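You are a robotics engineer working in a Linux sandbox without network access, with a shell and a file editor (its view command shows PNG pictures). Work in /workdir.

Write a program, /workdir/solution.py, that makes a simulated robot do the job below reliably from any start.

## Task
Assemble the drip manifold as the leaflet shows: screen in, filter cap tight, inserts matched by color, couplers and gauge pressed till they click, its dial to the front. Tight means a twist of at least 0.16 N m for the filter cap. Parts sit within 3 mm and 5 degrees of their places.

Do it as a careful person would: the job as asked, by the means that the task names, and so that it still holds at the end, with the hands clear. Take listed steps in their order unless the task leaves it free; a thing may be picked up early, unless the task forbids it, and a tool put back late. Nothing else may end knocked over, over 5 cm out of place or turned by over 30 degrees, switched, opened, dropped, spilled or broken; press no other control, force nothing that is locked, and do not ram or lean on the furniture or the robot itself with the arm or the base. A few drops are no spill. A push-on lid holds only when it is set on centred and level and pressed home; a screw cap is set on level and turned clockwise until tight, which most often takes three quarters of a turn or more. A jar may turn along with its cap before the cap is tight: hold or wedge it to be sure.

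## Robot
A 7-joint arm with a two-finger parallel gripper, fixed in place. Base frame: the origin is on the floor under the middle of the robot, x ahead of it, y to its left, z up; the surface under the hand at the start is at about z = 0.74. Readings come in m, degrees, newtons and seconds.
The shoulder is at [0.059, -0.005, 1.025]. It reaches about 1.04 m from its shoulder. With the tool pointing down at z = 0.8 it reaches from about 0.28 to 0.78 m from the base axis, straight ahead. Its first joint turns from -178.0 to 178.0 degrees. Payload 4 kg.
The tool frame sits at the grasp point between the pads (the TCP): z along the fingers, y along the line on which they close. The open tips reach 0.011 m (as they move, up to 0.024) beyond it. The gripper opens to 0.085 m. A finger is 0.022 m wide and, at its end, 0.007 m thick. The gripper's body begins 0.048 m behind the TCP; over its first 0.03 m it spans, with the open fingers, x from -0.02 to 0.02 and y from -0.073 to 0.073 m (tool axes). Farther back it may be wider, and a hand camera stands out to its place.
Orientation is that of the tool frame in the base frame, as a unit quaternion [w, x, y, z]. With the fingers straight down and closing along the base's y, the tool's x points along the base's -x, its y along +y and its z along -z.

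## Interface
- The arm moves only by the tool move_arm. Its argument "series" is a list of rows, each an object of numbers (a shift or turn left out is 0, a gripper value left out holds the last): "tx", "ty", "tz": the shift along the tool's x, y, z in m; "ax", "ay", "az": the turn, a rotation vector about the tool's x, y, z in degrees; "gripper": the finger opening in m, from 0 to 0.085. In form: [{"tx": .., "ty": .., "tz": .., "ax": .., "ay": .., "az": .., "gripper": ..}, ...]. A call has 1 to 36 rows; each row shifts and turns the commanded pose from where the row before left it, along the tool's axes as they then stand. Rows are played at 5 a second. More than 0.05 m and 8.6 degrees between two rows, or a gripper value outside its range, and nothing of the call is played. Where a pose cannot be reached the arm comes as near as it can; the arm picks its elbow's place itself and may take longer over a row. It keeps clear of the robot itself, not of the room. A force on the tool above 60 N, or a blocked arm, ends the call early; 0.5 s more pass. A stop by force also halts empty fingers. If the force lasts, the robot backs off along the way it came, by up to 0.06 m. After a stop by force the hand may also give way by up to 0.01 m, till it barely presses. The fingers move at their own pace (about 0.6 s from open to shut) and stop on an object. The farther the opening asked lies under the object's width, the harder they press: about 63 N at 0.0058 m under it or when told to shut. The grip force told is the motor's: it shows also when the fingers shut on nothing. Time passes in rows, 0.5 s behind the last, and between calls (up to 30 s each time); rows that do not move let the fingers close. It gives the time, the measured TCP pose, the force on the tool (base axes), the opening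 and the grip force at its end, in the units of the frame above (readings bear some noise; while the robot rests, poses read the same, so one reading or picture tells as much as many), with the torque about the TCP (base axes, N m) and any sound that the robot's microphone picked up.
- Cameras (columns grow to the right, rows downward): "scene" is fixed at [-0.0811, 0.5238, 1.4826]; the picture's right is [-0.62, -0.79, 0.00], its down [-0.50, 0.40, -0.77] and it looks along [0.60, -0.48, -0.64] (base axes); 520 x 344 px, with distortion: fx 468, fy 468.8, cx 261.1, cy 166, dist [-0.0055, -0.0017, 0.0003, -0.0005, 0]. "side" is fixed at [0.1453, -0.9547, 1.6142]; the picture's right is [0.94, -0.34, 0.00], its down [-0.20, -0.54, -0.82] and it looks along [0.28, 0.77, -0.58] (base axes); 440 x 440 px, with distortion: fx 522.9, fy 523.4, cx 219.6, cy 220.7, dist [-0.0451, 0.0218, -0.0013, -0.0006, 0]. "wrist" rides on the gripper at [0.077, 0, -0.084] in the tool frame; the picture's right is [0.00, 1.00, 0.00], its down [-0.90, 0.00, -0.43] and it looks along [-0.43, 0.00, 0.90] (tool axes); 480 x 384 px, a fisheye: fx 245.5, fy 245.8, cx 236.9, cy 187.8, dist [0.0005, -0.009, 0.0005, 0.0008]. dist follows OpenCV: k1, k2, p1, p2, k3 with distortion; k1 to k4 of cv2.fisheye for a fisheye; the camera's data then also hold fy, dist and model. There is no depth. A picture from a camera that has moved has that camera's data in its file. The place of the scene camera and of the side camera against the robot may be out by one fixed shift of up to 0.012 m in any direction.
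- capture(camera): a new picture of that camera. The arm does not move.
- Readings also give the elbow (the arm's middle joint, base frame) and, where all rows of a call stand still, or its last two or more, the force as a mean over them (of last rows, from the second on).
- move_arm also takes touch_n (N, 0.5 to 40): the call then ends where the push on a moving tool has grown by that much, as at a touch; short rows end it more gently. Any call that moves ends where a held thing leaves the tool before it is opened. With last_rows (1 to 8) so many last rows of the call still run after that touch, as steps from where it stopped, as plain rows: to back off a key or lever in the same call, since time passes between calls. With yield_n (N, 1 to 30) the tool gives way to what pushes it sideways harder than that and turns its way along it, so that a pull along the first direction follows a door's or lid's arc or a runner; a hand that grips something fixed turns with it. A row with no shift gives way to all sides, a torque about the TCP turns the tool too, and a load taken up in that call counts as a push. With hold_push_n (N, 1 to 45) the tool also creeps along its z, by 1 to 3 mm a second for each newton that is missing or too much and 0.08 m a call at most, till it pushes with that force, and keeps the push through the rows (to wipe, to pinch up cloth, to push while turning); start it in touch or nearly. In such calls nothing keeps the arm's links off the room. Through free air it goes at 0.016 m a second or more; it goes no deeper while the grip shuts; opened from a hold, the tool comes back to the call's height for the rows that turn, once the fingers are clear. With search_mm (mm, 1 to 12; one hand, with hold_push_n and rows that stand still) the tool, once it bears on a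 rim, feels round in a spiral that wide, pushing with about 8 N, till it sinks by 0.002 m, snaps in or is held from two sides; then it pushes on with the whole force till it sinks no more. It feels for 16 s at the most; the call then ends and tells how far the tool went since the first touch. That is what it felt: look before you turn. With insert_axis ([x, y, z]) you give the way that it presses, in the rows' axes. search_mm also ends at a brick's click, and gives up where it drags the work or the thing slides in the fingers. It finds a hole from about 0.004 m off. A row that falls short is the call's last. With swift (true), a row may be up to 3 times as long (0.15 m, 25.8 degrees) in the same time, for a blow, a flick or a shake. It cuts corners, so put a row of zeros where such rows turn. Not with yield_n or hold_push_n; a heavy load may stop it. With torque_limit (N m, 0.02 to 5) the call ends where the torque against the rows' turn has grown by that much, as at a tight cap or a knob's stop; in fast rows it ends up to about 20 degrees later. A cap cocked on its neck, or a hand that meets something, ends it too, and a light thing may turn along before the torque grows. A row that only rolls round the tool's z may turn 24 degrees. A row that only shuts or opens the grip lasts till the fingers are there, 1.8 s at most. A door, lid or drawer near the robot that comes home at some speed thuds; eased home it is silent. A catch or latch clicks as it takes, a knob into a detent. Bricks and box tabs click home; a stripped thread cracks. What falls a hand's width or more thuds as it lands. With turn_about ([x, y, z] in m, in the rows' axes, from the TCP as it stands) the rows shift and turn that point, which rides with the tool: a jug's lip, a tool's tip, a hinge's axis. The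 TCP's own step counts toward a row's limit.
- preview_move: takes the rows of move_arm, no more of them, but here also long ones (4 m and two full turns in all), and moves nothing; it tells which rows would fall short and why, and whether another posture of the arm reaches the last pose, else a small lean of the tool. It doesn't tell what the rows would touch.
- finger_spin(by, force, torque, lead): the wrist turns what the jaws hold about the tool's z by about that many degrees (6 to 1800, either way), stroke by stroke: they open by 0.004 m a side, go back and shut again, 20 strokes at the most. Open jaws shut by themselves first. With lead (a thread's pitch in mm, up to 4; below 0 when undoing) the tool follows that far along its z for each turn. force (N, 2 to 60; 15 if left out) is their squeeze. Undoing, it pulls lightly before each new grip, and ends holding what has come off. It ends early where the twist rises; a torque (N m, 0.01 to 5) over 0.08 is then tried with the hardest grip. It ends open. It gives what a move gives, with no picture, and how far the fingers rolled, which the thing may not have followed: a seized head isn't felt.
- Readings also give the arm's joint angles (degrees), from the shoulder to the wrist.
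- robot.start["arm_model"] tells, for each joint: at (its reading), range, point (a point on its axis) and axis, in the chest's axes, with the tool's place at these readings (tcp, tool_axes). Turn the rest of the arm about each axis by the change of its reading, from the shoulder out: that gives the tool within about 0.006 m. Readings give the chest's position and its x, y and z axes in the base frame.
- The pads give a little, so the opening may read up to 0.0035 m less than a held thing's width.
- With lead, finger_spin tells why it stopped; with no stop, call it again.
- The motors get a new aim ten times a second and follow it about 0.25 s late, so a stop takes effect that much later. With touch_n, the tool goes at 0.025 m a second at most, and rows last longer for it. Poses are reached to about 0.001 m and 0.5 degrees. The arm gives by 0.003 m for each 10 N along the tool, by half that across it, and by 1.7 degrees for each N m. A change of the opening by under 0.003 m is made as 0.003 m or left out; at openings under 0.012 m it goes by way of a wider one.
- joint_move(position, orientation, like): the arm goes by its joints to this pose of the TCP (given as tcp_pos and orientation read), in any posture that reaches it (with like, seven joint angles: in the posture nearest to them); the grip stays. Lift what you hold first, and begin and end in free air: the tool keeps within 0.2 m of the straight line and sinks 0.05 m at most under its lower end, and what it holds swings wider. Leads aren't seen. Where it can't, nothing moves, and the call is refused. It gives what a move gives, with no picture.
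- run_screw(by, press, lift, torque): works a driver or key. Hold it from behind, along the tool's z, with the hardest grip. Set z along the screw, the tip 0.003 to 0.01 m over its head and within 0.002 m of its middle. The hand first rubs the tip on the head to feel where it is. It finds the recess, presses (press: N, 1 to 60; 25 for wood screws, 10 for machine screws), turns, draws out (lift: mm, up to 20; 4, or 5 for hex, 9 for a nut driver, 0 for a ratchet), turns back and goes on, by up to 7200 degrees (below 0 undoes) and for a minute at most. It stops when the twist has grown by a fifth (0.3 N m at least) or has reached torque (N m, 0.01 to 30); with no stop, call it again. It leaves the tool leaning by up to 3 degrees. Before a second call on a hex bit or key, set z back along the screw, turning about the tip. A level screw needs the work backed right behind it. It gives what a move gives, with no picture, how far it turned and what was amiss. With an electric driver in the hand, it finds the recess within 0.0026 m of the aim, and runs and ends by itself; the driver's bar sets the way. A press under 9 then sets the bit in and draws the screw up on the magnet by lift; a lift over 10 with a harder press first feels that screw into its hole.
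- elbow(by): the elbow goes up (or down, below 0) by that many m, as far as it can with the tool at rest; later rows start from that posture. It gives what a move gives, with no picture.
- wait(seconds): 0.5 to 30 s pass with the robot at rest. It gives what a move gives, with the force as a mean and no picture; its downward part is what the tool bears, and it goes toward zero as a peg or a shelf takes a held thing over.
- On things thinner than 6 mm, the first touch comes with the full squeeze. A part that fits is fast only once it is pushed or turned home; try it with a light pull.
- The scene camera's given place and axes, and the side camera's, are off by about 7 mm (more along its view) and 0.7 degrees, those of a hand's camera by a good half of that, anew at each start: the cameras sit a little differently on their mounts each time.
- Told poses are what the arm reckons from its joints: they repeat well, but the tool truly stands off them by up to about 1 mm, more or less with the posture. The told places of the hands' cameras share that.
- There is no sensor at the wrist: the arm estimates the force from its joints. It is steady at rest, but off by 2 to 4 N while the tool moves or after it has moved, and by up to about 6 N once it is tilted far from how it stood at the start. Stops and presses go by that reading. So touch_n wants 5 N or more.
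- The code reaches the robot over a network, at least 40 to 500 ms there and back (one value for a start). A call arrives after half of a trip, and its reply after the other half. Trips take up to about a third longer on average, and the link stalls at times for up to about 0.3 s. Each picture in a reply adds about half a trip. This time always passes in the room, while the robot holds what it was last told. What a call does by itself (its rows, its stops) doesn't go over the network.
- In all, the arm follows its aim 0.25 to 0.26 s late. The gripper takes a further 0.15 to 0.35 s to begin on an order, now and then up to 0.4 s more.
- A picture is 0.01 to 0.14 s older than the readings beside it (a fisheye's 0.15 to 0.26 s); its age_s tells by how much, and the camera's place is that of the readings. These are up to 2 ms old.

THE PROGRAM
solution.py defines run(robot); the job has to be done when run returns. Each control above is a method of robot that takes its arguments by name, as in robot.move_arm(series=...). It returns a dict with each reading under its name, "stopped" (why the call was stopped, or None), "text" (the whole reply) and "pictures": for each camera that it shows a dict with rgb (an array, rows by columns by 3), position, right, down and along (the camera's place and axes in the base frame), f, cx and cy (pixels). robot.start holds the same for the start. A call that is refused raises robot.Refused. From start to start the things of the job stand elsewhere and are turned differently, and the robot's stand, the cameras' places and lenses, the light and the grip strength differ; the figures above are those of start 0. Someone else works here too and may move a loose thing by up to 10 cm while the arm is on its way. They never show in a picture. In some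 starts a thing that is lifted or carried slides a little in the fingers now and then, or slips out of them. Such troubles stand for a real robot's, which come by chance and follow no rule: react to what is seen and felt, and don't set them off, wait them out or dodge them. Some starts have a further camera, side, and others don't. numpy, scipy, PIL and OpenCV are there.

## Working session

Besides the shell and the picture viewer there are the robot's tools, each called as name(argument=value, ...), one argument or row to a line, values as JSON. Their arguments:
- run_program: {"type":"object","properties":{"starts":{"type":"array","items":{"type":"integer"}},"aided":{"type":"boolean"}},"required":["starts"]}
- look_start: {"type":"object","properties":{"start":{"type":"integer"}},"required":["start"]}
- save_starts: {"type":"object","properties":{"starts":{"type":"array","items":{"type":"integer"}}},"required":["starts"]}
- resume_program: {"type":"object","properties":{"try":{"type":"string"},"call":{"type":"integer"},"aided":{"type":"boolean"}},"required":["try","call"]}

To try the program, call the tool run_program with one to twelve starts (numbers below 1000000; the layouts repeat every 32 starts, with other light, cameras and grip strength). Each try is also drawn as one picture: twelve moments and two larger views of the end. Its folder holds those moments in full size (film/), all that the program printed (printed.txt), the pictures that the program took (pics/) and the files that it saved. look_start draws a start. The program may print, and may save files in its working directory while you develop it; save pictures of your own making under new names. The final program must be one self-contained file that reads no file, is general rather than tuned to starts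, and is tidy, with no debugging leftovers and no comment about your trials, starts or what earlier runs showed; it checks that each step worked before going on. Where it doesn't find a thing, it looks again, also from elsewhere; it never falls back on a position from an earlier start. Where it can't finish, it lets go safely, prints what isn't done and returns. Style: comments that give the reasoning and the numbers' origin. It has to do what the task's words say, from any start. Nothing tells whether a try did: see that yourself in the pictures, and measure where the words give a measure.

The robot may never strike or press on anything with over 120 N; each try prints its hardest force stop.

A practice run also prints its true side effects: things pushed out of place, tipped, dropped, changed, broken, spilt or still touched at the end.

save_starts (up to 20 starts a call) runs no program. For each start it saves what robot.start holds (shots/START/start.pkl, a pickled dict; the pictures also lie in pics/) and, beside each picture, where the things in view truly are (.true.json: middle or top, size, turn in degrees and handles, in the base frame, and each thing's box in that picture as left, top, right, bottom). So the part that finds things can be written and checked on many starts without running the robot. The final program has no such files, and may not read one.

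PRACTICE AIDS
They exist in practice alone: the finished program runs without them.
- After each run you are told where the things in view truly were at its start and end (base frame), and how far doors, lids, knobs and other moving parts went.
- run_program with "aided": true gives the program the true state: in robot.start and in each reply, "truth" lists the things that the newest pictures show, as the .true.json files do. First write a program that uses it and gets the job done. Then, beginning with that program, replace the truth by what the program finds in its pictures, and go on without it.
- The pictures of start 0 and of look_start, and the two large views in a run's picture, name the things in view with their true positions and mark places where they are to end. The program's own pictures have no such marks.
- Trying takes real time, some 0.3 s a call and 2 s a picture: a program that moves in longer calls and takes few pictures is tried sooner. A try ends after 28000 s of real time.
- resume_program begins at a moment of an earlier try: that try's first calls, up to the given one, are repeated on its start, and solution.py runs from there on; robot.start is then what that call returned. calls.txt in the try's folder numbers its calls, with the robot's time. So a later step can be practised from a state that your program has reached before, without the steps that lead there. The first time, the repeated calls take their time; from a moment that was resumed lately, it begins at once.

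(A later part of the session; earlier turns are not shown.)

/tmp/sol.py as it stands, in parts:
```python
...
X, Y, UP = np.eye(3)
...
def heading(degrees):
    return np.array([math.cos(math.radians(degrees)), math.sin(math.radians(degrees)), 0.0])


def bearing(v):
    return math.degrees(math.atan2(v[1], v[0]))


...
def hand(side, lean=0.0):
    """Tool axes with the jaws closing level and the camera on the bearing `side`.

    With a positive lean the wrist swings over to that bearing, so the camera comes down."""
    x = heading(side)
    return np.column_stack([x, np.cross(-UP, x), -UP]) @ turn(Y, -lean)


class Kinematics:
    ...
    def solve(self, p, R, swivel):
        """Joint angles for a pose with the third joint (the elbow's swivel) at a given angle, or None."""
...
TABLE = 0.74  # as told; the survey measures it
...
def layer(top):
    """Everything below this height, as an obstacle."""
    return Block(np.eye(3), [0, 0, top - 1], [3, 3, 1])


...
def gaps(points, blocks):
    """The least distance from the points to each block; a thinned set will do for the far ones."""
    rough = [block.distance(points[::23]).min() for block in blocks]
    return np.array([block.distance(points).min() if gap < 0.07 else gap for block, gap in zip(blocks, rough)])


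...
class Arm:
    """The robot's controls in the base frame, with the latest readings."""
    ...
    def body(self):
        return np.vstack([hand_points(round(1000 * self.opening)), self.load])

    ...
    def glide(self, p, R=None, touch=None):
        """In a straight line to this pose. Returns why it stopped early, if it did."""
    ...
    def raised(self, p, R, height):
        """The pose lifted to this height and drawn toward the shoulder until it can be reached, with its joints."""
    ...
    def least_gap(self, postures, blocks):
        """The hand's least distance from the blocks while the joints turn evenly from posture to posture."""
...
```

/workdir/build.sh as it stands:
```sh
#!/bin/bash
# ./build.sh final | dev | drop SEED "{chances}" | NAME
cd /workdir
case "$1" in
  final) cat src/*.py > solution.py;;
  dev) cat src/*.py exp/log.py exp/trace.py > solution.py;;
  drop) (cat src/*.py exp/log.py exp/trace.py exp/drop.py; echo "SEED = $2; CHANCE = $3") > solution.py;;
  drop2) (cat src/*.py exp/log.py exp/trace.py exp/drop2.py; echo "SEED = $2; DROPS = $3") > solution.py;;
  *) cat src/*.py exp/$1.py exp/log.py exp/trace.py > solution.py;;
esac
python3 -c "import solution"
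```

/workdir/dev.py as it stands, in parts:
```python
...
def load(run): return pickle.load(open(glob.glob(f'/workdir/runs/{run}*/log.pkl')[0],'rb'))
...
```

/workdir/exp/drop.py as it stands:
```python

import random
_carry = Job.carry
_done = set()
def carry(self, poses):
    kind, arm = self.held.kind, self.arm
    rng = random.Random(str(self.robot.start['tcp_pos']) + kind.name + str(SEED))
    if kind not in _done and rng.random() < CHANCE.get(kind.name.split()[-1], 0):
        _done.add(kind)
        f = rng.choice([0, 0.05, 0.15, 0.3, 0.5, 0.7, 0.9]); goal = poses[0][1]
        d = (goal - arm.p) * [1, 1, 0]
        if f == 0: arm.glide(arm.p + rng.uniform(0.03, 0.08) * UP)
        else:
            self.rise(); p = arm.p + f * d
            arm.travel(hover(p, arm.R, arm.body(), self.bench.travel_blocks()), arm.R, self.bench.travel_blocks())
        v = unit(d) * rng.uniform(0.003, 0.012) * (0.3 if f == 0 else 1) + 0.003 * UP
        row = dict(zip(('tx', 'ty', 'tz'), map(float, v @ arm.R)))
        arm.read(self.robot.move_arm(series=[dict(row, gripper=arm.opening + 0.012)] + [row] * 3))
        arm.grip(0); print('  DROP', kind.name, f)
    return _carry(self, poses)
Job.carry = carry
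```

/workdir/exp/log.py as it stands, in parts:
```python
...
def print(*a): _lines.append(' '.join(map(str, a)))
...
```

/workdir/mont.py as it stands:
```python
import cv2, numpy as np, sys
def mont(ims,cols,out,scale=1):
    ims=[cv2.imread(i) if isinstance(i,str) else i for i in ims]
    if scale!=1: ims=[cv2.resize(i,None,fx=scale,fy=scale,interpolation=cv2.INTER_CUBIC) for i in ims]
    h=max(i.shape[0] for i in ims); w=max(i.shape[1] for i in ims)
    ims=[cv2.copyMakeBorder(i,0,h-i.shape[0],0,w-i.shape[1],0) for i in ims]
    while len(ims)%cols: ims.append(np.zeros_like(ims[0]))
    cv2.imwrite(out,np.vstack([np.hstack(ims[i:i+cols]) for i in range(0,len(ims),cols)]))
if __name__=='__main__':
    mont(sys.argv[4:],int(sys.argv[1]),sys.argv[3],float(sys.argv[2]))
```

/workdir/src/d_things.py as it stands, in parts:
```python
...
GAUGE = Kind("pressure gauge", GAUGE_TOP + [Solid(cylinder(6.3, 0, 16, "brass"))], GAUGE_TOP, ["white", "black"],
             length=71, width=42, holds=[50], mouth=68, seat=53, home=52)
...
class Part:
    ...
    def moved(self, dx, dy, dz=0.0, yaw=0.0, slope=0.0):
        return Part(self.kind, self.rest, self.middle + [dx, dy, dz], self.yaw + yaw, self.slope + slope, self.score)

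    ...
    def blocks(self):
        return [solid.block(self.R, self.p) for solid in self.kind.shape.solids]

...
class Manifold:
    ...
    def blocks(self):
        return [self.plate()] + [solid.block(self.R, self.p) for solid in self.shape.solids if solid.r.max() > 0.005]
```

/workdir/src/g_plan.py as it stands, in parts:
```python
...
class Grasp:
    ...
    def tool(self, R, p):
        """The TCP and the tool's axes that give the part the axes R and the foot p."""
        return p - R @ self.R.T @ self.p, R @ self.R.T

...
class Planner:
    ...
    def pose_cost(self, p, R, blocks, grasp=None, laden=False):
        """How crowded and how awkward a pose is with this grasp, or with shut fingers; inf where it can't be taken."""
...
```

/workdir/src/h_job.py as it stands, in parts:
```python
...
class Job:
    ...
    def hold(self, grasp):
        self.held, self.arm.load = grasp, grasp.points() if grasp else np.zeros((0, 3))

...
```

```bash
cd /workdir && cp solution.py final_solution.py && cat exp/swing.py exp/trace.py exp/log.py
```

```text
import random
_take = Job.take
_done = {}
def take(self, part, grasp):
    kind = part.kind; name = kind.name.split()[-1]
    n = _done.get(kind, 0)
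    if part.rest is kind.in_port or grasp.lean > 5 or n >= (3 if name == 'coupler' else 1) or len(self.tried) > 1:
        return _take(self, part, grasp)
    _done[kind] = n + 1
    rng = random.Random(str(self.robot.start['tcp_pos']) + kind.name + str(n))
    slide, swing = rng.choice([(0.008, 0), (0.011, 0), (0.004, 15), (0.004, -15), (0.003, 30), (0.003, -30), (0.002, 45), (0.002, -45)])
    real = grasp.moved(np.array([0, 0, slide, 0, math.radians(swing), 0]))
    if self.planner.pose_cost(*real.tool(part.R, part.p), self.bench.blocks(but=part), real) == np.inf:
        slide, swing = 0.009, 0
        real = grasp.moved(np.array([0, 0, slide, 0, 0, 0]))
    print('  INJ', kind.name[:6], slide, swing)
    _take(self, part, real)
    self.arm.glide(self.arm.p + 0.035 * UP)
    self.hold(grasp)
Job.take = take


def _mm(v): return np.round(np.array(v) * 1000, 1)
def _truth(job, kind, near):
    name = kind.name.replace(' insert', ' flow insert')
    T = [t for t in (job.robot.truth or []) if t['name'] == name]
    return min(T, key=lambda t: np.linalg.norm(t['centre'] - near)) if T else None
def _vs(job, kind, middle):
    t = _truth(job, kind, middle)
    return '' if t is None else 'vs truth %s tilt %s yaw %s' % (_mm(middle - t['centre']), t['tilt'], t['yaw'])
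def _wrap(cls, name, after):
    f = getattr(cls, name)
    def g(self, *a, **k):
        before = copy.copy(self.__dict__)
        r = f(self, *a, **k); log = self.robot.log
        print('    [%d] %s' % (len(log) - 1, name), after(self, r, before, *a, **k)); return r
    setattr(cls, name, g)
_last = {}
_fit = fit_edges
def fit_edges(*a, **k):
    r = _fit(*a, **k); _last['fit'] = r; return r
_refine = refine
def refine(*a, **k):
    r = _refine(*a, **k); _last['refine'] = r; return r
_ps = port_shift
def port_shift(*a):
    r = _ps(*a); print('      port', r if r is None else _mm(r), 'agree %.2f' % _last['fit'][1]); return r
def _tilt(R): return 't%.0f%s r%.0f' % (np.degrees(np.arccos(np.clip(-R[2, 2], -1, 1))), 'L' if R[2, 0] < -0.01 else '', np.degrees(np.arcsin(R[2, 1])))
_wrap(Job, 'survey', lambda j, r, b: (j.bench.manifold.p, round(j.bench.manifold.yaw, 2), _mm(j.arm.mount[:3]), len(j.bench.parts)))
_wrap(Job, 'confirm', lambda j, r, b, p: '%s score %.2f (agree %.2f) moved %s %s' % (p.kind.name, r.score, _last['fit'][1], _mm(r.middle - p.middle), _vs(j, p.kind, r.middle)))
_wrap(Job, 'take', lambda j, r, b, p, g: '%s lean %.0f open %.4f off %s q %s' % (_tilt(j.arm.R), g.lean, j.arm.opening, _mm(j.held.p - g.p), j.arm.q.round().astype(int)))
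_wrap(Job, 'look_in_hand', lambda j, r, b: 'fits %s %s %s' % (np.round(_fits[-3:], 2), _tilt(j.arm.R), _vs(j, j.held.kind, j.arm.p + j.arm.R @ (j.held.p + j.held.R[:, 2] * j.held.kind.length / 2))))
_wrap(Job, 'lower', lambda j, r, b, R, f, more: 'short %.1f xy %s F %s' % (1000 * r, _mm(j.arm.p - j.held.tool(R, f)[0])[:2], j.robot.log[-1][2]['contact_force']))
_wrap(Job, 'inspect', lambda j, r, b, k, x: 'none' if r is None else 'score %.2f over home %.1f yaw %.1f %s' % (r.score, 1000 * (r.p[2] - j.bench.table - k.home), wrap(r.yaw - j.bench.manifold.yaw), _vs(j, k, r.middle)))
_wrap(Job, 'screw_tight', lambda j, r, b: (r, j.arm.p, j.robot.log[-1][2]['ft_torque'], j.robot.log[-1][2]['stopped']))
_wrap(Arm, 'push', lambda a, r, b, f, *x, **k: '%s N snap %s moved %s F %s -> %s' % (f, a.clicked, _mm(a.p - b['p']), a.robot.log[-2][2]['contact_force'], a.robot.log[-1][2]['contact_force']))
_wrap(Job, 'find', lambda j, r, b, k: '%s at %s %s' % (k.name, r.middle, (k.rests.index(r.rest), round(r.yaw), round(r.slope), round(r.score, 2), _vs(j, k, r.middle))))
_bn = Planner.best_nudge
def _best_nudge(self, part):
    r = _bn(self, part); print('      nudge', r and (_tilt(r[1]), _mm(r[0] - part.middle), _mm(r[2]), r[3])); return r
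Planner.best_nudge = _best_nudge
_wrap(Job, 'nudge', lambda j, r, b, part: '')
_wrap(Arm, 'slide', lambda a, r, b, w, f: 'moved %s F %s' % (_mm(a.p - b['p']), a.robot.log[-1][2]['contact_force']))
_wrap(Job, 'relocate', lambda j, r, b: (j.bench.manifold.p, j.bench.manifold.yaw))
_wrap(Job, 'set_down', lambda j, r, b, k: '')
_wrap(Job, 'press_on_top', lambda j, r, b, t: j.arm.clicked)
_T = Trouble.__init__
def _t(self, *a):
    _T(self, *a)
    if 'not where' in a[0]: print('      (score %.2f agree %.2f)' % (_last['refine'].score, _last['fit'][1]))
Trouble.__init__ = _t
_fits = []; _fitted = Grasp.fitted
def _fit2(self, view):
    r = _fitted(self, view); _fits.append(r[0]); return r
Grasp.fitted = _fit2


import pickle, time, traceback
np.set_printoptions(precision=4, suppress=True, linewidth=170)
_print = print; _lines = []
def print(*a): _lines.append(' '.join(map(str, a)))
class Logged:
    def __init__(s, robot):
        s._r = robot; s.start = robot.start; s.Refused = robot.Refused; s.log = [('start', {}, robot.start)]; s.truth = robot.start.get('truth')
    def __getattr__(s, name):
        f = getattr(s._r, name)
        def call(**kw):
            try: r = f(**kw)
            except s.Refused as e:
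                s.log.append((name, kw, str(e))); print('   REFUSED', name, e); raise
            s.log.append((name, kw, {k: v for k, v in r.items() if k != 'arm_model'}))
            if name == 'capture': s.truth = r.get('truth')
            odd = [l for l in r['text'].split('\n') if l.split(':')[0] in ('heard',) or (l.startswith('stopped') and 'changed by as much' not in l)]
            if odd: print('   [%d] %s' % (len(s.log) - 1, name), [l[:150] for l in odd])
            return r
        return call
_run = run
def run(robot):
    robot = Logged(robot); t = time.process_time()
    try: _run(robot)
    except Exception: print(traceback.format_exc())
    pickle.dump(robot.log, open('log.pkl', 'wb'))
    open('trace.txt', 'w').write('\n'.join(_lines) + '\n')
    _print('|'.join(l.strip()[:50] for l in _lines if not l.startswith('   ') and not l.endswith(' fitted') and 'as it should' not in l)[-420:], sum(l.endswith(' fitted') for l in _lines), 'fitted')
    _print('calls', len(robot.log), 'pics', sum(l[0] == 'capture' for l in robot.log), 'cpu %.0f' % (time.process_time() - t))
```

```bash
cd /workdir && cat > exp/swing2.py <<'E'
import random
_take = Job.take
_done = {}
def take(self, part, grasp):
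    kind = part.kind
    if kind is not GAUGE or _done.get(kind):
        return _take(self, part, grasp)
    _done[kind] = 1
    rng = random.Random(str(self.robot.start['tcp_pos']) + kind.name)
    options = [(0.003, 50), (0.003, -50), (0.002, 45), (0.002, -45), (0.003, 30), (0.003, -30)]
    if rng.random() < 0.5: options = [(a, -b) for a, b in options]
    for slide, swing in options:
        real = grasp.moved(np.array([0, 0, slide, 0, math.radians(swing), 0]))
        if self.planner.pose_cost(*real.tool(part.R, part.p), self.bench.blocks(but=part), real) < np.inf: break
    print('  INJ', kind.name[:6], slide, swing)
    _take(self, part, real)
    self.arm.glide(self.arm.p + 0.035 * UP)
    self.hold(grasp)
Job.take = take
E
./build.sh swing2
```

```text
(no output)
```

run_program(
  starts=[126,100,145,170,183,204],
  aided=true,
)

```text
start 126: the program ran to its end; ended at 772 s after 354 calls; force stops 0; side effects: none; picture: runs/038_start126/film.png
truly, at the start (base frame, m): filter screen middle [0.46, 0.343, 0.775], turned -65.0 degrees; red flow insert middle [0.634, -0.127, 0.761], turned -93.0 degrees; green flow insert middle [0.542, -0.121, 0.761], turned -93.0 degrees; blue flow insert middle [0.588, -0.124, 0.761], turned -93.0 degrees; filter cap middle [0.644, 0.411, 0.762], turned -98.0 degrees; pressure gauge middle [0.686, -0.13, 0.781], turned -93.0 degrees; hose coupler middle [0.455, -0.121, 0.756], turned -11.0 degrees; hose coupler middle [0.556, -0.214, 0.768], turned -56.0 degrees; hose coupler middle [0.725, -0.218, 0.756], turned -122.0 degrees; drip manifold middle [0.59, 0.14, 0.779], turned -90.0 degrees
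truly, at the end (base frame, m): filter screen middle [0.59, 0.266, 0.807], turned -80.0 degrees; red flow insert middle [0.59, 0.11, 0.816], turned -63.0 degrees; green flow insert middle [0.59, 0.045, 0.816], turned -78.0 degrees; blue flow insert middle [0.59, -0.02, 0.816], turned -77.0 degrees; filter cap middle [0.59, 0.265, 0.826], turned -94.0 degrees; pressure gauge middle [0.59, 0.185, 0.828], turned -88.0 degrees; hose coupler middle [0.59, 0.11, 0.826], turned 29.0 degrees; hose coupler middle [0.59, 0.045, 0.826], turned 33.0 degrees; hose coupler middle [0.59, -0.02, 0.826], turned -165.0 degrees; drip manifold middle [0.59, 0.14, 0.779], turned -90.0 degrees; leaflet middle [0.893, 0.063, 0.873], turned -82.0 degrees; parts holder middle [0.614, -0.125, 0.751], turned -93.0 degrees
INJ pressu 0.003 30|a pose is out of reach 9 fitted
calls 355 pics 60 cpu 88

start 100: the program ran to its end; ended at 12 s after 3 calls; force stops 0; side effects: none; picture: runs/038_start100/film.png
truly, at the start (base frame, m): filter screen middle [0.508, 0.425, 0.775], turned -66.0 degrees; red flow insert middle [0.661, -0.13, 0.761], turned -91.0 degrees; green flow insert middle [0.569, -0.128, 0.761], turned -91.0 degrees; blue flow insert middle [0.615, -0.129, 0.761], turned -91.0 degrees; filter cap middle [0.688, 0.444, 0.762], turned -68.0 degrees; pressure gauge middle [0.713, -0.131, 0.781], turned -91.0 degrees; hose coupler middle [0.555, -0.209, 0.756], turned -96.0 degrees; hose coupler middle [0.592, -0.266, 0.768], turned -97.0 degrees; hose coupler middle [0.741, -0.254, 0.756], turned -29.0 degrees; drip manifold middle [0.64, 0.14, 0.779], turned -90.0 degrees; parts holder middle [0.641, -0.129, 0.751], turned -91.0 degrees
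truly, at the end (base frame, m): filter screen middle [0.508, 0.425, 0.775], turned -66.0 degrees; red flow insert middle [0.661, -0.13, 0.761], turned -91.0 degrees; green flow insert middle [0.569, -0.128, 0.761], turned -91.0 degrees; blue flow insert middle [0.615, -0.129, 0.761], turned -91.0 degrees; filter cap middle [0.688, 0.444, 0.762], turned -68.0 degrees; pressure gauge middle [0.713, -0.131, 0.781], turned -91.0 degrees; hose coupler middle [0.555, -0.209, 0.756], turned -96.0 degrees; hose coupler middle [0.592, -0.266, 0.768], turned -97.0 degrees; hose coupler middle [0.741, -0.254, 0.756], turned -29.0 degrees; drip manifold middle [0.64, 0.14, 0.779], turned -90.0 degrees; parts holder middle [0.641, -0.129, 0.751], turned -91.0 degrees
the manifold was not found|the manifold was not found|the manifold was not found|Stopped, as the bench could not be made out. Not d 0 fitted
calls 4 pics 0 cpu 13

start 145: the program ran to its end; ended at 715 s after 303 calls; force stops 0; side effects: none; picture: runs/038_start145/film.png
truly, at the start (base frame, m): filter screen middle [0.416, 0.375, 0.775], turned 112.0 degrees; red flow insert middle [0.667, -0.024, 0.761], turned -81.0 degrees; green flow insert middle [0.576, -0.038, 0.761], turned -81.0 degrees; blue flow insert middle [0.622, -0.031, 0.761], turned -81.0 degrees; filter cap middle [0.568, 0.543, 0.762], turned -97.0 degrees; pressure gauge middle [0.719, -0.016, 0.781], turned -81.0 degrees; hose coupler middle [0.38, -0.078, 0.768], turned -73.0 degrees; hose coupler middle [0.543, -0.153, 0.768], turned -100.0 degrees; hose coupler middle [0.637, -0.16, 0.768], turned -112.0 degrees; parts holder middle [0.647, -0.027, 0.751], turned -81.0 degrees; drip manifold middle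 [0.54, 0.24, 0.779], turned -90.0 degrees
truly, at the end (base frame, m): filter screen middle [0.54, 0.366, 0.807], turned 97.0 degrees; red flow insert middle [0.54, 0.21, 0.816], turned -50.0 degrees; green flow insert middle [0.54, 0.146, 0.816], turned -66.0 degrees; blue flow insert middle [0.54, 0.08, 0.816], turned -65.0 degrees; filter cap middle [0.54, 0.365, 0.826], turned -109.0 degrees; pressure gauge middle [0.54, 0.285, 0.828], turned -90.0 degrees; hose coupler middle [0.54, 0.21, 0.826], turned -28.0 degrees; hose coupler middle [0.54, 0.145, 0.826], turned -24.0 degrees; hose coupler middle [0.54, 0.08, 0.826], turned -37.0 degrees; drip manifold middle [0.54, 0.24, 0.779], turned -90.0 degrees; leaflet middle [0.866, 0.177, 0.873], turned -91.0 degrees; parts holder middle [0.647, -0.027, 0.751], turned -81.0 degrees
INJ pressu 0.003 30|a pose is out of reach 9 fitted
calls 304 pics 54 cpu 75

start 170: the program ran to its end; ended at 1005 s after 438 calls; force stops 0; side effects: none; picture: runs/038_start170/film.png
truly, at the start (base frame, m): filter screen middle [0.453, 0.309, 0.775], turned -94.0 degrees; red flow insert middle [0.593, -0.132, 0.761], turned -90.0 degrees; green flow insert middle [0.501, -0.132, 0.761], turned -90.0 degrees; blue flow insert middle [0.547, -0.132, 0.761], turned -90.0 degrees; filter cap middle [0.643, 0.4, 0.762], turned -85.0 degrees; pressure gauge middle [0.645, -0.132, 0.781], turned -90.0 degrees; hose coupler middle [0.515, -0.212, 0.768], turned -98.0 degrees; hose coupler middle [0.718, -0.127, 0.768], turned -85.0 degrees; hose coupler middle [0.698, -0.208, 0.756], turned 16.0 degrees; parts holder middle [0.573, -0.132, 0.751], turned -90.0 degrees
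truly, at the end (base frame, m): filter screen middle [0.586, 0.266, 0.807], turned -103.0 degrees; red flow insert middle [0.587, 0.111, 0.816], turned -61.0 degrees; green flow insert middle [0.588, 0.046, 0.816], turned -81.0 degrees; blue flow insert middle [0.588, -0.019, 0.816], turned -77.0 degrees; filter cap middle [0.586, 0.266, 0.826], turned -80.0 degrees; pressure gauge middle [0.586, 0.186, 0.828], turned -89.0 degrees; hose coupler middle [0.587, 0.111, 0.826], turned -56.0 degrees; hose coupler middle [0.588, -0.019, 0.826], turned -114.0 degrees; hose coupler middle [0.588, 0.046, 0.826], turned -178.0 degrees; drip manifold middle [0.587, 0.141, 0.779], turned -89.0 degrees; leaflet middle [0.906, 0.047, 0.873], turned -105.0 degrees; parts holder middle [0.572, -0.132, 0.751], turned -90.0 degrees
INJ pressu 0.003 -30|the pressure gauge has swung round in the fingers 9 fitted
calls 439 pics 75 cpu 104

start 183: the program ran to its end; ended at 939 s after 379 calls; force stops 0; side effects: none; picture: runs/038_start183/film.png
truly, at the start (base frame, m): filter screen middle [0.555, 0.378, 0.775], turned 175.0 degrees; red flow insert middle [0.692, -0.181, 0.761], turned -95.0 degrees; green flow insert middle [0.6, -0.172, 0.761], turned -95.0 degrees; blue flow insert middle [0.646, -0.177, 0.761], turned -95.0 degrees; filter cap middle [0.692, 0.419, 0.762], turned -3.0 degrees; pressure gauge middle [0.743, -0.186, 0.781], turned -95.0 degrees; hose coupler middle [0.499, -0.262, 0.768], turned -65.0 degrees; hose coupler middle [0.607, -0.26, 0.756], turned 180.0 degrees; hose coupler middle [0.702, -0.246, 0.768], turned -95.0 degrees
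truly, at the end (base frame, m): filter screen middle [0.64, 0.215, 0.807], turned 161.0 degrees; red flow insert middle [0.64, 0.06, 0.816], turned -79.0 degrees; green flow insert middle [0.64, -0.005, 0.816], turned -80.0 degrees; blue flow insert middle [0.64, -0.07, 0.816], turned -80.0 degrees; filter cap middle [0.64, 0.215, 0.826], turned -20.0 degrees; pressure gauge middle [0.64, 0.135, 0.828], turned -90.0 degrees; hose coupler middle [0.64, 0.06, 0.826], turned -36.0 degrees; hose coupler middle [0.64, -0.005, 0.826], turned -179.0 degrees; hose coupler middle [0.64, -0.07, 0.826], turned -65.0 degrees; drip manifold middle [0.64, 0.09, 0.779], turned -90.0 degrees; leaflet middle [0.898, 0.032, 0.873], turned -92.0 degrees; parts holder middle [0.671, -0.179, 0.751], turned -95.0 degrees
INJ pressu 0.003 -30|the pressure gauge has swung round in the fingers 9 fitted
calls 380 pics 68 cpu 98

start 204: the program ran to its end; ended at 826 s after 357 calls; force stops 0; side effects: none; picture: runs/038_start204/film.png
truly, at the start (base frame, m): filter screen middle [0.414, 0.293, 0.775], turned -118.0 degrees; red flow insert middle [0.558, -0.136, 0.761], turned -87.0 degrees; green flow insert middle [0.466, -0.141, 0.761], turned -87.0 degrees; blue flow insert middle [0.512, -0.138, 0.761], turned -87.0 degrees; filter cap middle [0.521, 0.468, 0.762], turned -66.0 degrees; pressure gauge middle [0.61, -0.134, 0.781], turned -87.0 degrees; hose coupler middle [0.41, -0.138, 0.768], turned -88.0 degrees; hose coupler middle [0.522, -0.252, 0.756], turned 73.0 degrees; hose coupler middle [0.621, -0.267, 0.768], turned -106.0 degrees
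truly, at the end (base frame, m): filter screen middle [0.539, 0.265, 0.807], turned -134.0 degrees; red flow insert middle [0.54, 0.11, 0.816], turned -58.0 degrees; green flow insert middle [0.54, 0.045, 0.816], turned -73.0 degrees; blue flow insert middle [0.54, -0.02, 0.816], turned -72.0 degrees; filter cap middle [0.54, 0.265, 0.826], turned -77.0 degrees; pressure gauge middle [0.54, 0.185, 0.828], turned -88.0 degrees; hose coupler middle [0.54, 0.11, 0.826], turned -58.0 degrees; hose coupler middle [0.54, 0.045, 0.826], turned 180.0 degrees; hose coupler middle [0.54, -0.02, 0.826], turned -135.0 degrees; drip manifold middle [0.54, 0.14, 0.779], turned -90.0 degrees; leaflet middle [0.814, 0.054, 0.873], turned -93.0 degrees; parts holder middle [0.538, -0.137, 0.751], turned -87.0 degrees
INJ pressu 0.003 -30|the pressure gauge has swung round in the fingers 9 fitted
calls 358 pics 63 cpu 82
```

```bash
cd /workdir && cat runs/038_start100/trace.txt | cut -c1-250; cat > t_100.py <<'E'
from dev import *
L=pickle.load(open('runs/038_start100/log.pkl','rb')); S=L[0][2]
print(S['tcp_pos'],S['orientation'],S['joint angles'],S['arm_model']['range'], S['chest position'])
class R: start=S
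arm=Arm(R); blocks=[layer(TABLE+.28)]
print('gap now',arm.least_gap([arm.q,arm.q],blocks), gaps(arm.body()@arm.R.T+arm.p,blocks))
for h in np.arange(0,.3,.025): print(h, arm.raised(arm.p,arm.R,arm.p[2]+h) is not None, arm.kinematics.solve(arm.p+h*UP,arm.R,0))
E
python t_100.py
```

```text
  the manifold was not found
  the manifold was not found
  the manifold was not found
Stopped, as the bench could not be made out. Not done: the whole job.
[0.4599, 0.0093, 1.0475] [0.002, -0.001, 1.0, 0.0] [-47.2, 45.4, -96.9, 89.8, 45.3, 94.9, 132.5] [[-175.0, 175.0], [-126.0, 126.0], [-175.0, 175.0], [2.0, 145.0], [-175.0, 175.0], [-117.0, 117.0], [-175.0, 175.0]] [0.0, -0.0001, 1.0248]
gap now 0.01615858087754618 [0.0163]
0.0 True [  1.1188  12.9324   0.      91.4088   0.0089  75.4352 178.9695]
0.025 True [  1.1186  12.2172   0.      87.6765   0.0087  79.8825 178.97  ]
0.05 True [  1.1185  11.7612   0.      83.6639   0.0086  84.3507 178.9704]
0.07500000000000001 True [  1.1184  11.5691   0.      79.3483   0.0085  88.8578 178.9708]
0.1 True [  1.1184  11.6491   0.      74.6979   0.0085  93.4272 178.9712]
0.125 True [  1.1182  12.0306   0.      69.6107   0.0085  98.1355 178.9716]
0.15000000000000002 True [  1.1182  12.7224   0.      64.0778   0.0086 102.9764 178.972 ]
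0.17500000000000002 True [  1.1182  13.7765   0.      57.9533   0.0087 108.0464 178.9723]
0.2 False [  1.1183  15.2691   0.      51.0458   0.009  113.4602 178.9726]
0.225 False [  1.1184  17.3285   0.      43.0425   0.0094 119.3999 178.973 ]
0.25 False [  1.1188  20.3871   0.      32.9339   0.0101 126.4543 178.9735]
0.275 False [  1.1195  25.6441   0.      17.9038   0.0116 136.2264 178.9746]
```

View /workdir/runs/038_start100/film.png

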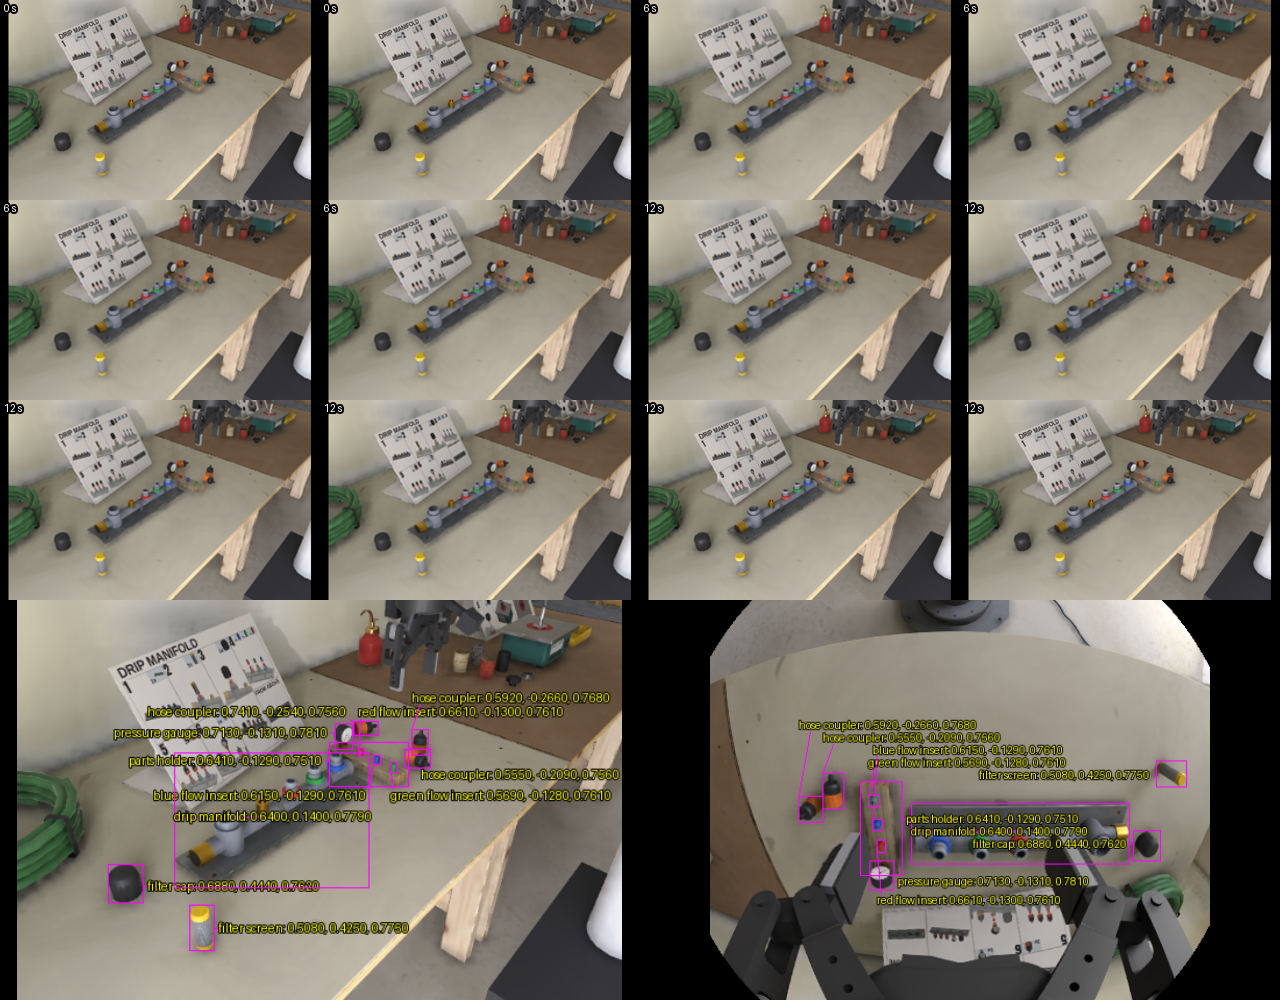

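```bash
cd /workdir && ls shots | tr '\n' ' '; cat >> t_100.py <<'E'
place=np.array([.64,.14,.74]); p=place-0.06*heading(bearing(place))+0.32*UP; Rr=hand(bearing(place),-15)
pose=arm.raised(p,Rr,p[2]); print(pose[0],pose[2], arm.least_gap([pose[2]]*2,blocks))
for height in min(arm.p[2],p[2])+np.arange(0,.3,.025):
    way=[arm.raised(*end,height) for end in ((arm.p,arm.R),pose[:2]) if end[0][2]<height-.01]+[pose]
    print(round(height,3), None if None in way else [round(arm.least_gap([a,b],blocks),4) for a,b in zip([arm.q]+[w[2] for w in way],[w[2] for w in way])])
E
python t_100.py | tail -13; cat t_dry.py; python - <<'E'
import glob,pickle,json,re
import numpy as np
rows={}
for f in glob.glob('/workdir/shots/*/start.pkl'):
    S=pickle.load(open(f,'rb')); rows[int(f.split('/')[-2])]=S
for k in sorted(rows): S=rows[k]; print(k,k%32,S['tcp_pos'],S['joint angles'],S['chest position'][2])
E
```

```text
0 1 10 11 12 13 14 15 16 17 18 19 2 3 4 5 6 7 8 9 [0.5814 0.1272 1.06  ] [13.7593 20.5884  0.     80.3583  0.4206 64.064  -1.5784] 0.026350922632260687
1.048 [np.float64(-0.0519)]
1.072 [np.float64(-0.0406), np.float64(0.0389), np.float64(0.0264)]
1.098 [np.float64(-0.0334), np.float64(0.0638), np.float64(0.0264)]
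1.122 [np.float64(-0.0274), np.float64(0.0888), np.float64(0.0264)]
1.148 [np.float64(-0.0222), np.float64(0.1138), np.float64(0.0264)]
1.172 [np.float64(-0.0179), np.float64(0.1388), np.float64(0.0264)]
1.198 [np.float64(-0.0142), np.float64(0.1639), np.float64(0.0264)]
1.223 [np.float64(-0.0111), np.float64(0.1888), np.float64(0.0264)]
1.248 None
1.273 None
1.298 None
1.323 None
# kinematic dry run of the whole job on random layouts, with perception replaced by the truth
from dev import *
import random, dev
START=pickle.load(open('shots/1/start.pkl','rb'))
def layout(seed):
    r=random.Random(seed); U=r.uniform
    rot=r.choice([0]*6+[-45,45,-25,25]); p=turn(UP,rot)@[U(0.52,0.66),U(0.04,0.26),0]+0.74*UP
    cols=['red','green','blue']; r.shuffle(cols); m=Manifold(p,-90+rot,tuple(cols))
    R=m.R@turn(UP,U(-15,15)); foot=m.point(U(0.05,0.16),U(0.27,0.34),0)-0.0965*R[:,1]; lean=turn(X,-27)
    fx=[Block(R@lean,foot+R@lean@[0,0,0.297/2],[0.22,0.012,0.297/2+0.01]),Block(R,foot+R@[0,0.13,0.06],[0.22,0.07,0.06]),Block(np.eye(3),m.point(-0.41,0.325,0.043),[0.175,0.045])]
    b=Bench(m,fx)
    for _ in range(100):
        c=m.point(U(0.26,0.29),U(-0.07,0.12),0); yaw=m.yaw+U(-9,9); H=turn(UP,yaw)
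        pts=c+np.array(list(itertools.product((-.025,.025),np.linspace(-.095,.095,9),(0.005,0.08))))@H.T
        if gaps(pts,b.blocks()).min()>0.005 and fx[0].distance(c+H@[0,0.072,0.04])>0.045: break
    b.parts.append(Part(GAUGE,GAUGE.in_holder,c+H@[0,0.072,GAUGE.in_holder.height],yaw)); r.shuffle(cols)
    for col,y in zip(cols,(0.02,-0.026,-0.072)): k=INSERTS[col]; b.parts.append(Part(k,k.in_holder,c+H@[0,y,k.in_holder.height]))
    b.update([q.kind for q in b.parts],[])
    moved=r.choice([None,None,0,1,2,3,4])
    for i,(k,xs,ys) in enumerate([(SCREEN,(-.33,-.12),(-.15,.09)),(CAP,(-.34,-.25),(-.03,.07))]+[(COUPLER,(.23,.42),(-.17,.23))]*3):
        for _ in range(300):
            rest=k.lying if k is COUPLER and r.random()<0.3 else k.standing
            q=Part(k,rest,m.point(U(*xs),U(*ys),rest.height),U(0,360) if rest.turns else 0)
            if i==moved: q=q.moved(*(U(0.04,0.1)*heading(U(0,360)))[:2])
            if np.linalg.norm(q.middle[:2])<(0.8 if i==moved else 0.78) and gaps(k.shape.skin@q.R.T+q.p,b.blocks()).min()>(0.012 if i==moved else 0.02): break
        b.parts.append(q)
    return b
class FakeRobot:
    class Refused(Exception): pass
    start=START
class FakeArm(Arm):
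    def note(s,what): s.notes.append(what)
    def check(s,p,R,tag,limit=0.0):
        blocks=s.job.true.manifold.blocks()+s.job.true.fixtures+s.job.true.holder+[bl for q in s.job.true.parts for bl in q.blocks()]
        g=gaps(hand_points(round(1000*s.opening))@R.T+p,blocks).min()
        if g<limit: s.note('%s gap %.0f'%(tag,1000*g)); return True
    def ik(s,p,R):
        q=s.q.copy(); k=s.kinematics
        for _ in range(40):
            here,tool,points,axes=k.forward(q); e=np.r_[p-here,0.3*rotvec(R@tool.T)]
            if np.linalg.norm(e)<3e-4: break
            J=np.vstack([np.cross(axes,here-points).T,0.3*axes.T]); q=np.clip(q+np.clip(np.degrees(J.T@np.linalg.solve(J@J.T+1e-4*np.eye(6),e)),-10,10),*k.range.T)
        return q,np.linalg.norm(e)
    def grip(s,o):
        if o==0 and s.job.target: o=s.job.target
        s.opening=min(o,0.085)
    def glide(s,p,R=None,touch=None):
        R=s.R if R is None else R; p0=s.p
        for f in (0.33,0.66,1):
            s.q,e=s.ik(p0+f*(p-p0),R)
            if e>0.002: s.note('glide short %.0f'%(1000*e)); break
            if f<1 and s.check(p0+f*(p-p0),R,'glide',-0.001): break
        s.p,s.R=np.array(p),R
    def push(s,*a,**k): s.clicked=True
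    def slide(s,way,f): s.glide(s.p+way)
    def look(s): return None
    def mask_load(s,v): return 1
    def swing(s,p,R,q,splits=3):
        for x in np.linspace(s.q,q,12):
            if s.check(*s.kinematics.forward(x)[:2],'swing',0.002): break
        s.p,s.R,s.q=np.array(p),R,q
class FakeJob(Job):
    def __init__(s,b):
        s.robot=FakeRobot(); s.arm=FakeArm(s.robot); s.arm.job=s; s.arm.notes=[]; s.true=b; s.target=None
        s.bench=s.planner=s.held=None; s.steps=[]; s.last_seen={}; s.inport=None
    def survey(s):
        m=s.true.manifold; unknown=[layer(TABLE+0.28)]; place=m.p
        n=[len(s.look_from(place-0.06*heading(bearing(place))+0.32*UP,hand(bearing(place),-15),unknown)),len(s.tour(m,HIGH_VIEWS,unknown)),len(s.tour(m,LOW_VIEWS,s.true.fixtures[:2]+[layer(TABLE+0.1)]))]
        if n[0]<1 or n[1]<2 or n[2]<8: s.arm.note('views %s'%n)
        s.bench=s.true; s.planner=Planner(s.arm.kinematics,s.bench)
        s.steps=([(SCREEN,FILTER_X),(CAP,FILTER_X)]+[(INSERTS[c],x) for c,x in zip(m.colours,OUTLETS_X)]+[(COUPLER,x) for x in OUTLETS_X]+[(GAUGE,GAUGE_X)])
    def confirm(s,part): return part
    def take(s,part,grasp):
        s.target=grasp.width; s.inport=None
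        try: Job.take(s,part,grasp)
        finally: s.target=None
    def look_in_hand(s): return None
    def screw_tight(s): return True
    def lower(s,R,foot):
        Job.lower(s,R,foot+0.003*UP); return 0
    def drag(s,part,p,R,way):
        s.arm.note('drag %s %s'%(part.kind.name,part.middle.round(2))); Job.drag(s,part,p,R,way); s.bench.parts.append(part.moved(*way[:2]))
    def let_go(s):
        k,a=s.held.kind,s.arm; foot,R=a.p+a.R@s.held.p,a.R@s.held.R; Job.let_go(s); mid=foot+R[:,2]*k.length/2
        if foot[2]<0.74+0.028:
            rest=min(k.rests,key=lambda r:np.abs(r.R[2]-R[2]).sum() if k is GAUGE else abs(r.R[2,2]-R[2,2])+abs(r.height-mid[2]+0.74))
            yaw=bearing(R[:,2])-90 if rest.lies else 0
            s.bench.parts.append(Part(k,rest,mid,yaw)); a.note('staged '+k.name.split()[-1])
        else: s.inport=(k,bearing(R[:,0]) if k is GAUGE else s.bench.manifold.yaw)
    def inspect(s,kind,x):
        s.arm.grip(0.085); m=s.bench.manifold
        for n,side in enumerate((270,0,180) if kind is GAUGE else (90,0,180)):
            top=Part(kind,kind.in_port,m.point(x,0,kind.mouth+kind.length/2),m.yaw)
            if s.tour(m,[(x,0,kind.mouth+kind.length+0.015,side,20)],s.bench.travel_blocks()+top.blocks()): break
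        else: s.arm.note('no inspect view'); return None
        return s.inport and s.inport[0] is kind and Part(kind,kind.in_port,m.point(x,0,kind.home+kind.length/2),s.inport[1])
dev.port_shift=lambda *a: np.zeros(3)
if __name__=='__main__':
  for seed in eval(sys.argv[1]):
    b=layout(seed); j=FakeJob(b); t0=time.time()
    dev.print=lambda *a: j.arm.note(a[0].strip()) if not a[0].endswith('fitted') else None
    try: j.do(); j.withdraw(); ok='ok'
    except (Hopeless,Trouble) as e: ok='FAIL '+str(e)
    print(seed,ok,b.manifold.p[:2].round(2),b.manifold.yaw,'%.0fs'%(time.time()-t0),list(dict.fromkeys(j.arm.notes)),flush=True)
0 0 [0.4295, -0.1946, 1.0998] [-6.6, 14.8, 29.1, 80.7, -7.1, 86.2, -144.7] 1.0249
1 1 [0.3596, -0.2857, 1.0299] [-37.9, 15.5, 7.8, 91.3, -2.2, 73.4, -133.9] 1.0248
2 2 [0.2919, 0.355, 1.0233] [55.1, 17.2, -2.0, 90.3, 0.5, 72.5, 122.8] 1.0247
3 3 [0.4775, 0.2594, 1.0617] [21.1, 26.4, -17.8, 70.6, 7.8, 84.1, 142.1] 1.0246
4 4 [0.4397, -0.1356, 1.0938] [-1.4, 12.5, 23.9, 84.2, -5.1, 84.3, -154.7] 1.0248
5 5 [0.4669, 0.1339, 1.0027] [-15.3, 26.1, -49.6, 91.0, 20.6, 72.4, 142.4] 1.0248
6 6 [0.2742, -0.3492, 1.0868] [-56.4, 13.5, 2.8, 83.3, -0.5, 83.4, -121.1] 1.0247
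7 7 [0.459, -0.0222, 1.0603] [123.6, -43.6, 80.7, 91.0, 43.1, 95.7, 138.8] 1.0248
8 8 [0.4722, 0.0226, 1.0405] [-37.9, 26.0, -61.7, 88.5, 23.1, 79.4, 154.5] 1.0247
9 9 [0.3367, -0.3124, 1.0258] [-47.8, 16.2, 1.4, 91.2, -0.5, 72.7, -130.8] 1.0247
10 10 [0.4589, 0.0293, 1.0791] [-44.6, 39.1, -92.3, 84.9, 39.3, 95.4, 136.2] 1.0248
11 11 [0.4603, 0.0014, 1.07] [-48.5, 41.1, -93.9, 86.3, 41.2, 95.3, 138.0] 1.0248
12 12 [0.4884, -0.1561, 0.9999] [8.6, 25.6, 43.3, 88.5, -17.9, 72.9, -142.7] 1.0249
13 13 [0.5103, 0.0757, 1.0182] [-23.4, 30.7, -53.6, 83.6, 24.8, 78.1, 148.5] 1.0247
14 14 [0.5278, -0.1304, 1.0089] [11.1, 29.5, 43.9, 81.2, -20.4, 77.4, -146.5] 1.0248
15 15 [0.4147, 0.173, 1.024] [-3.0, 17.1, -37.9, 94.5, 10.9, 72.2, 143.0] 1.0247
16 16 [0.4593, -0.0202, 1.0444] [125.8, -50.2, 75.4, 93.1, 48.7, 99.1, 132.1] 1.025
17 17 [0.5235, 0.0589, 1.0432] [-28.7, 36.0, -65.9, 77.6, 32.5, 86.5, 145.4] 1.0248
18 18 [0.482, -0.2514, 1.004] [-13.5, 27.9, 28.2, 80.2, -13.2, 75.1, -137.7] 1.0247
19 19 [0.4478, 0.1057, 1.0567] [-33.6, 41.5, -92.8, 88.1, 41.5, 93.1, 122.7] 1.0247
```

save_starts(
  starts=[100,5001,5034,5067,5100,5133,5166,5199,5232,5265,5298,5331,5364,5397,5430,5463,5496,5529,5562,5595],
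)

```text
shots/100: start.pkl, pics/000_scene.true.json, pics/000_wrist.true.json, pics/000_side.true.json
shots/5001: start.pkl, pics/000_scene.true.json, pics/000_wrist.true.json, pics/000_side.true.json
shots/5034: start.pkl, pics/000_scene.true.json, pics/000_wrist.true.json, pics/000_side.true.json
shots/5067: start.pkl, pics/000_scene.true.json, pics/000_wrist.true.json, pics/000_side.true.json
shots/5100: start.pkl, pics/000_scene.true.json, pics/000_wrist.true.json, pics/000_side.true.json
shots/5133: start.pkl, pics/000_scene.true.json, pics/000_wrist.true.json, pics/000_side.true.json
shots/5166: start.pkl, pics/000_scene.true.json, pics/000_wrist.true.json, pics/000_side.true.json
shots/5199: start.pkl, pics/000_scene.true.json, pics/000_wrist.true.json, pics/000_side.true.json
shots/5232: start.pkl, pics/000_scene.true.json, pics/000_wrist.true.json, pics/000_side.true.json
shots/5265: start.pkl, pics/000_scene.true.json, pics/000_wrist.true.json, pics/000_side.true.json
shots/5298: start.pkl, pics/000_scene.true.json, pics/000_wrist.true.json, pics/000_side.true.json
shots/5331: start.pkl, pics/000_scene.true.json, pics/000_wrist.true.json, pics/000_side.true.json
shots/5364: start.pkl, pics/000_scene.true.json, pics/000_wrist.true.json, pics/000_side.true.json
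shots/5397: start.pkl, pics/000_scene.true.json, pics/000_wrist.true.json, pics/000_side.true.json
shots/5430: start.pkl, pics/000_scene.true.json, pics/000_wrist.true.json, pics/000_side.true.json
shots/5463: start.pkl, pics/000_scene.true.json, pics/000_wrist.true.json, pics/000_side.true.json
shots/5496: start.pkl, pics/000_scene.true.json, pics/000_wrist.true.json, pics/000_side.true.json
shots/5529: start.pkl, pics/000_scene.true.json, pics/000_wrist.true.json, pics/000_side.true.json
shots/5562: start.pkl, pics/000_scene.true.json, pics/000_wrist.true.json, pics/000_side.true.json
shots/5595: start.pkl, pics/000_scene.true.json, pics/000_wrist.true.json, pics/000_side.true.json
```

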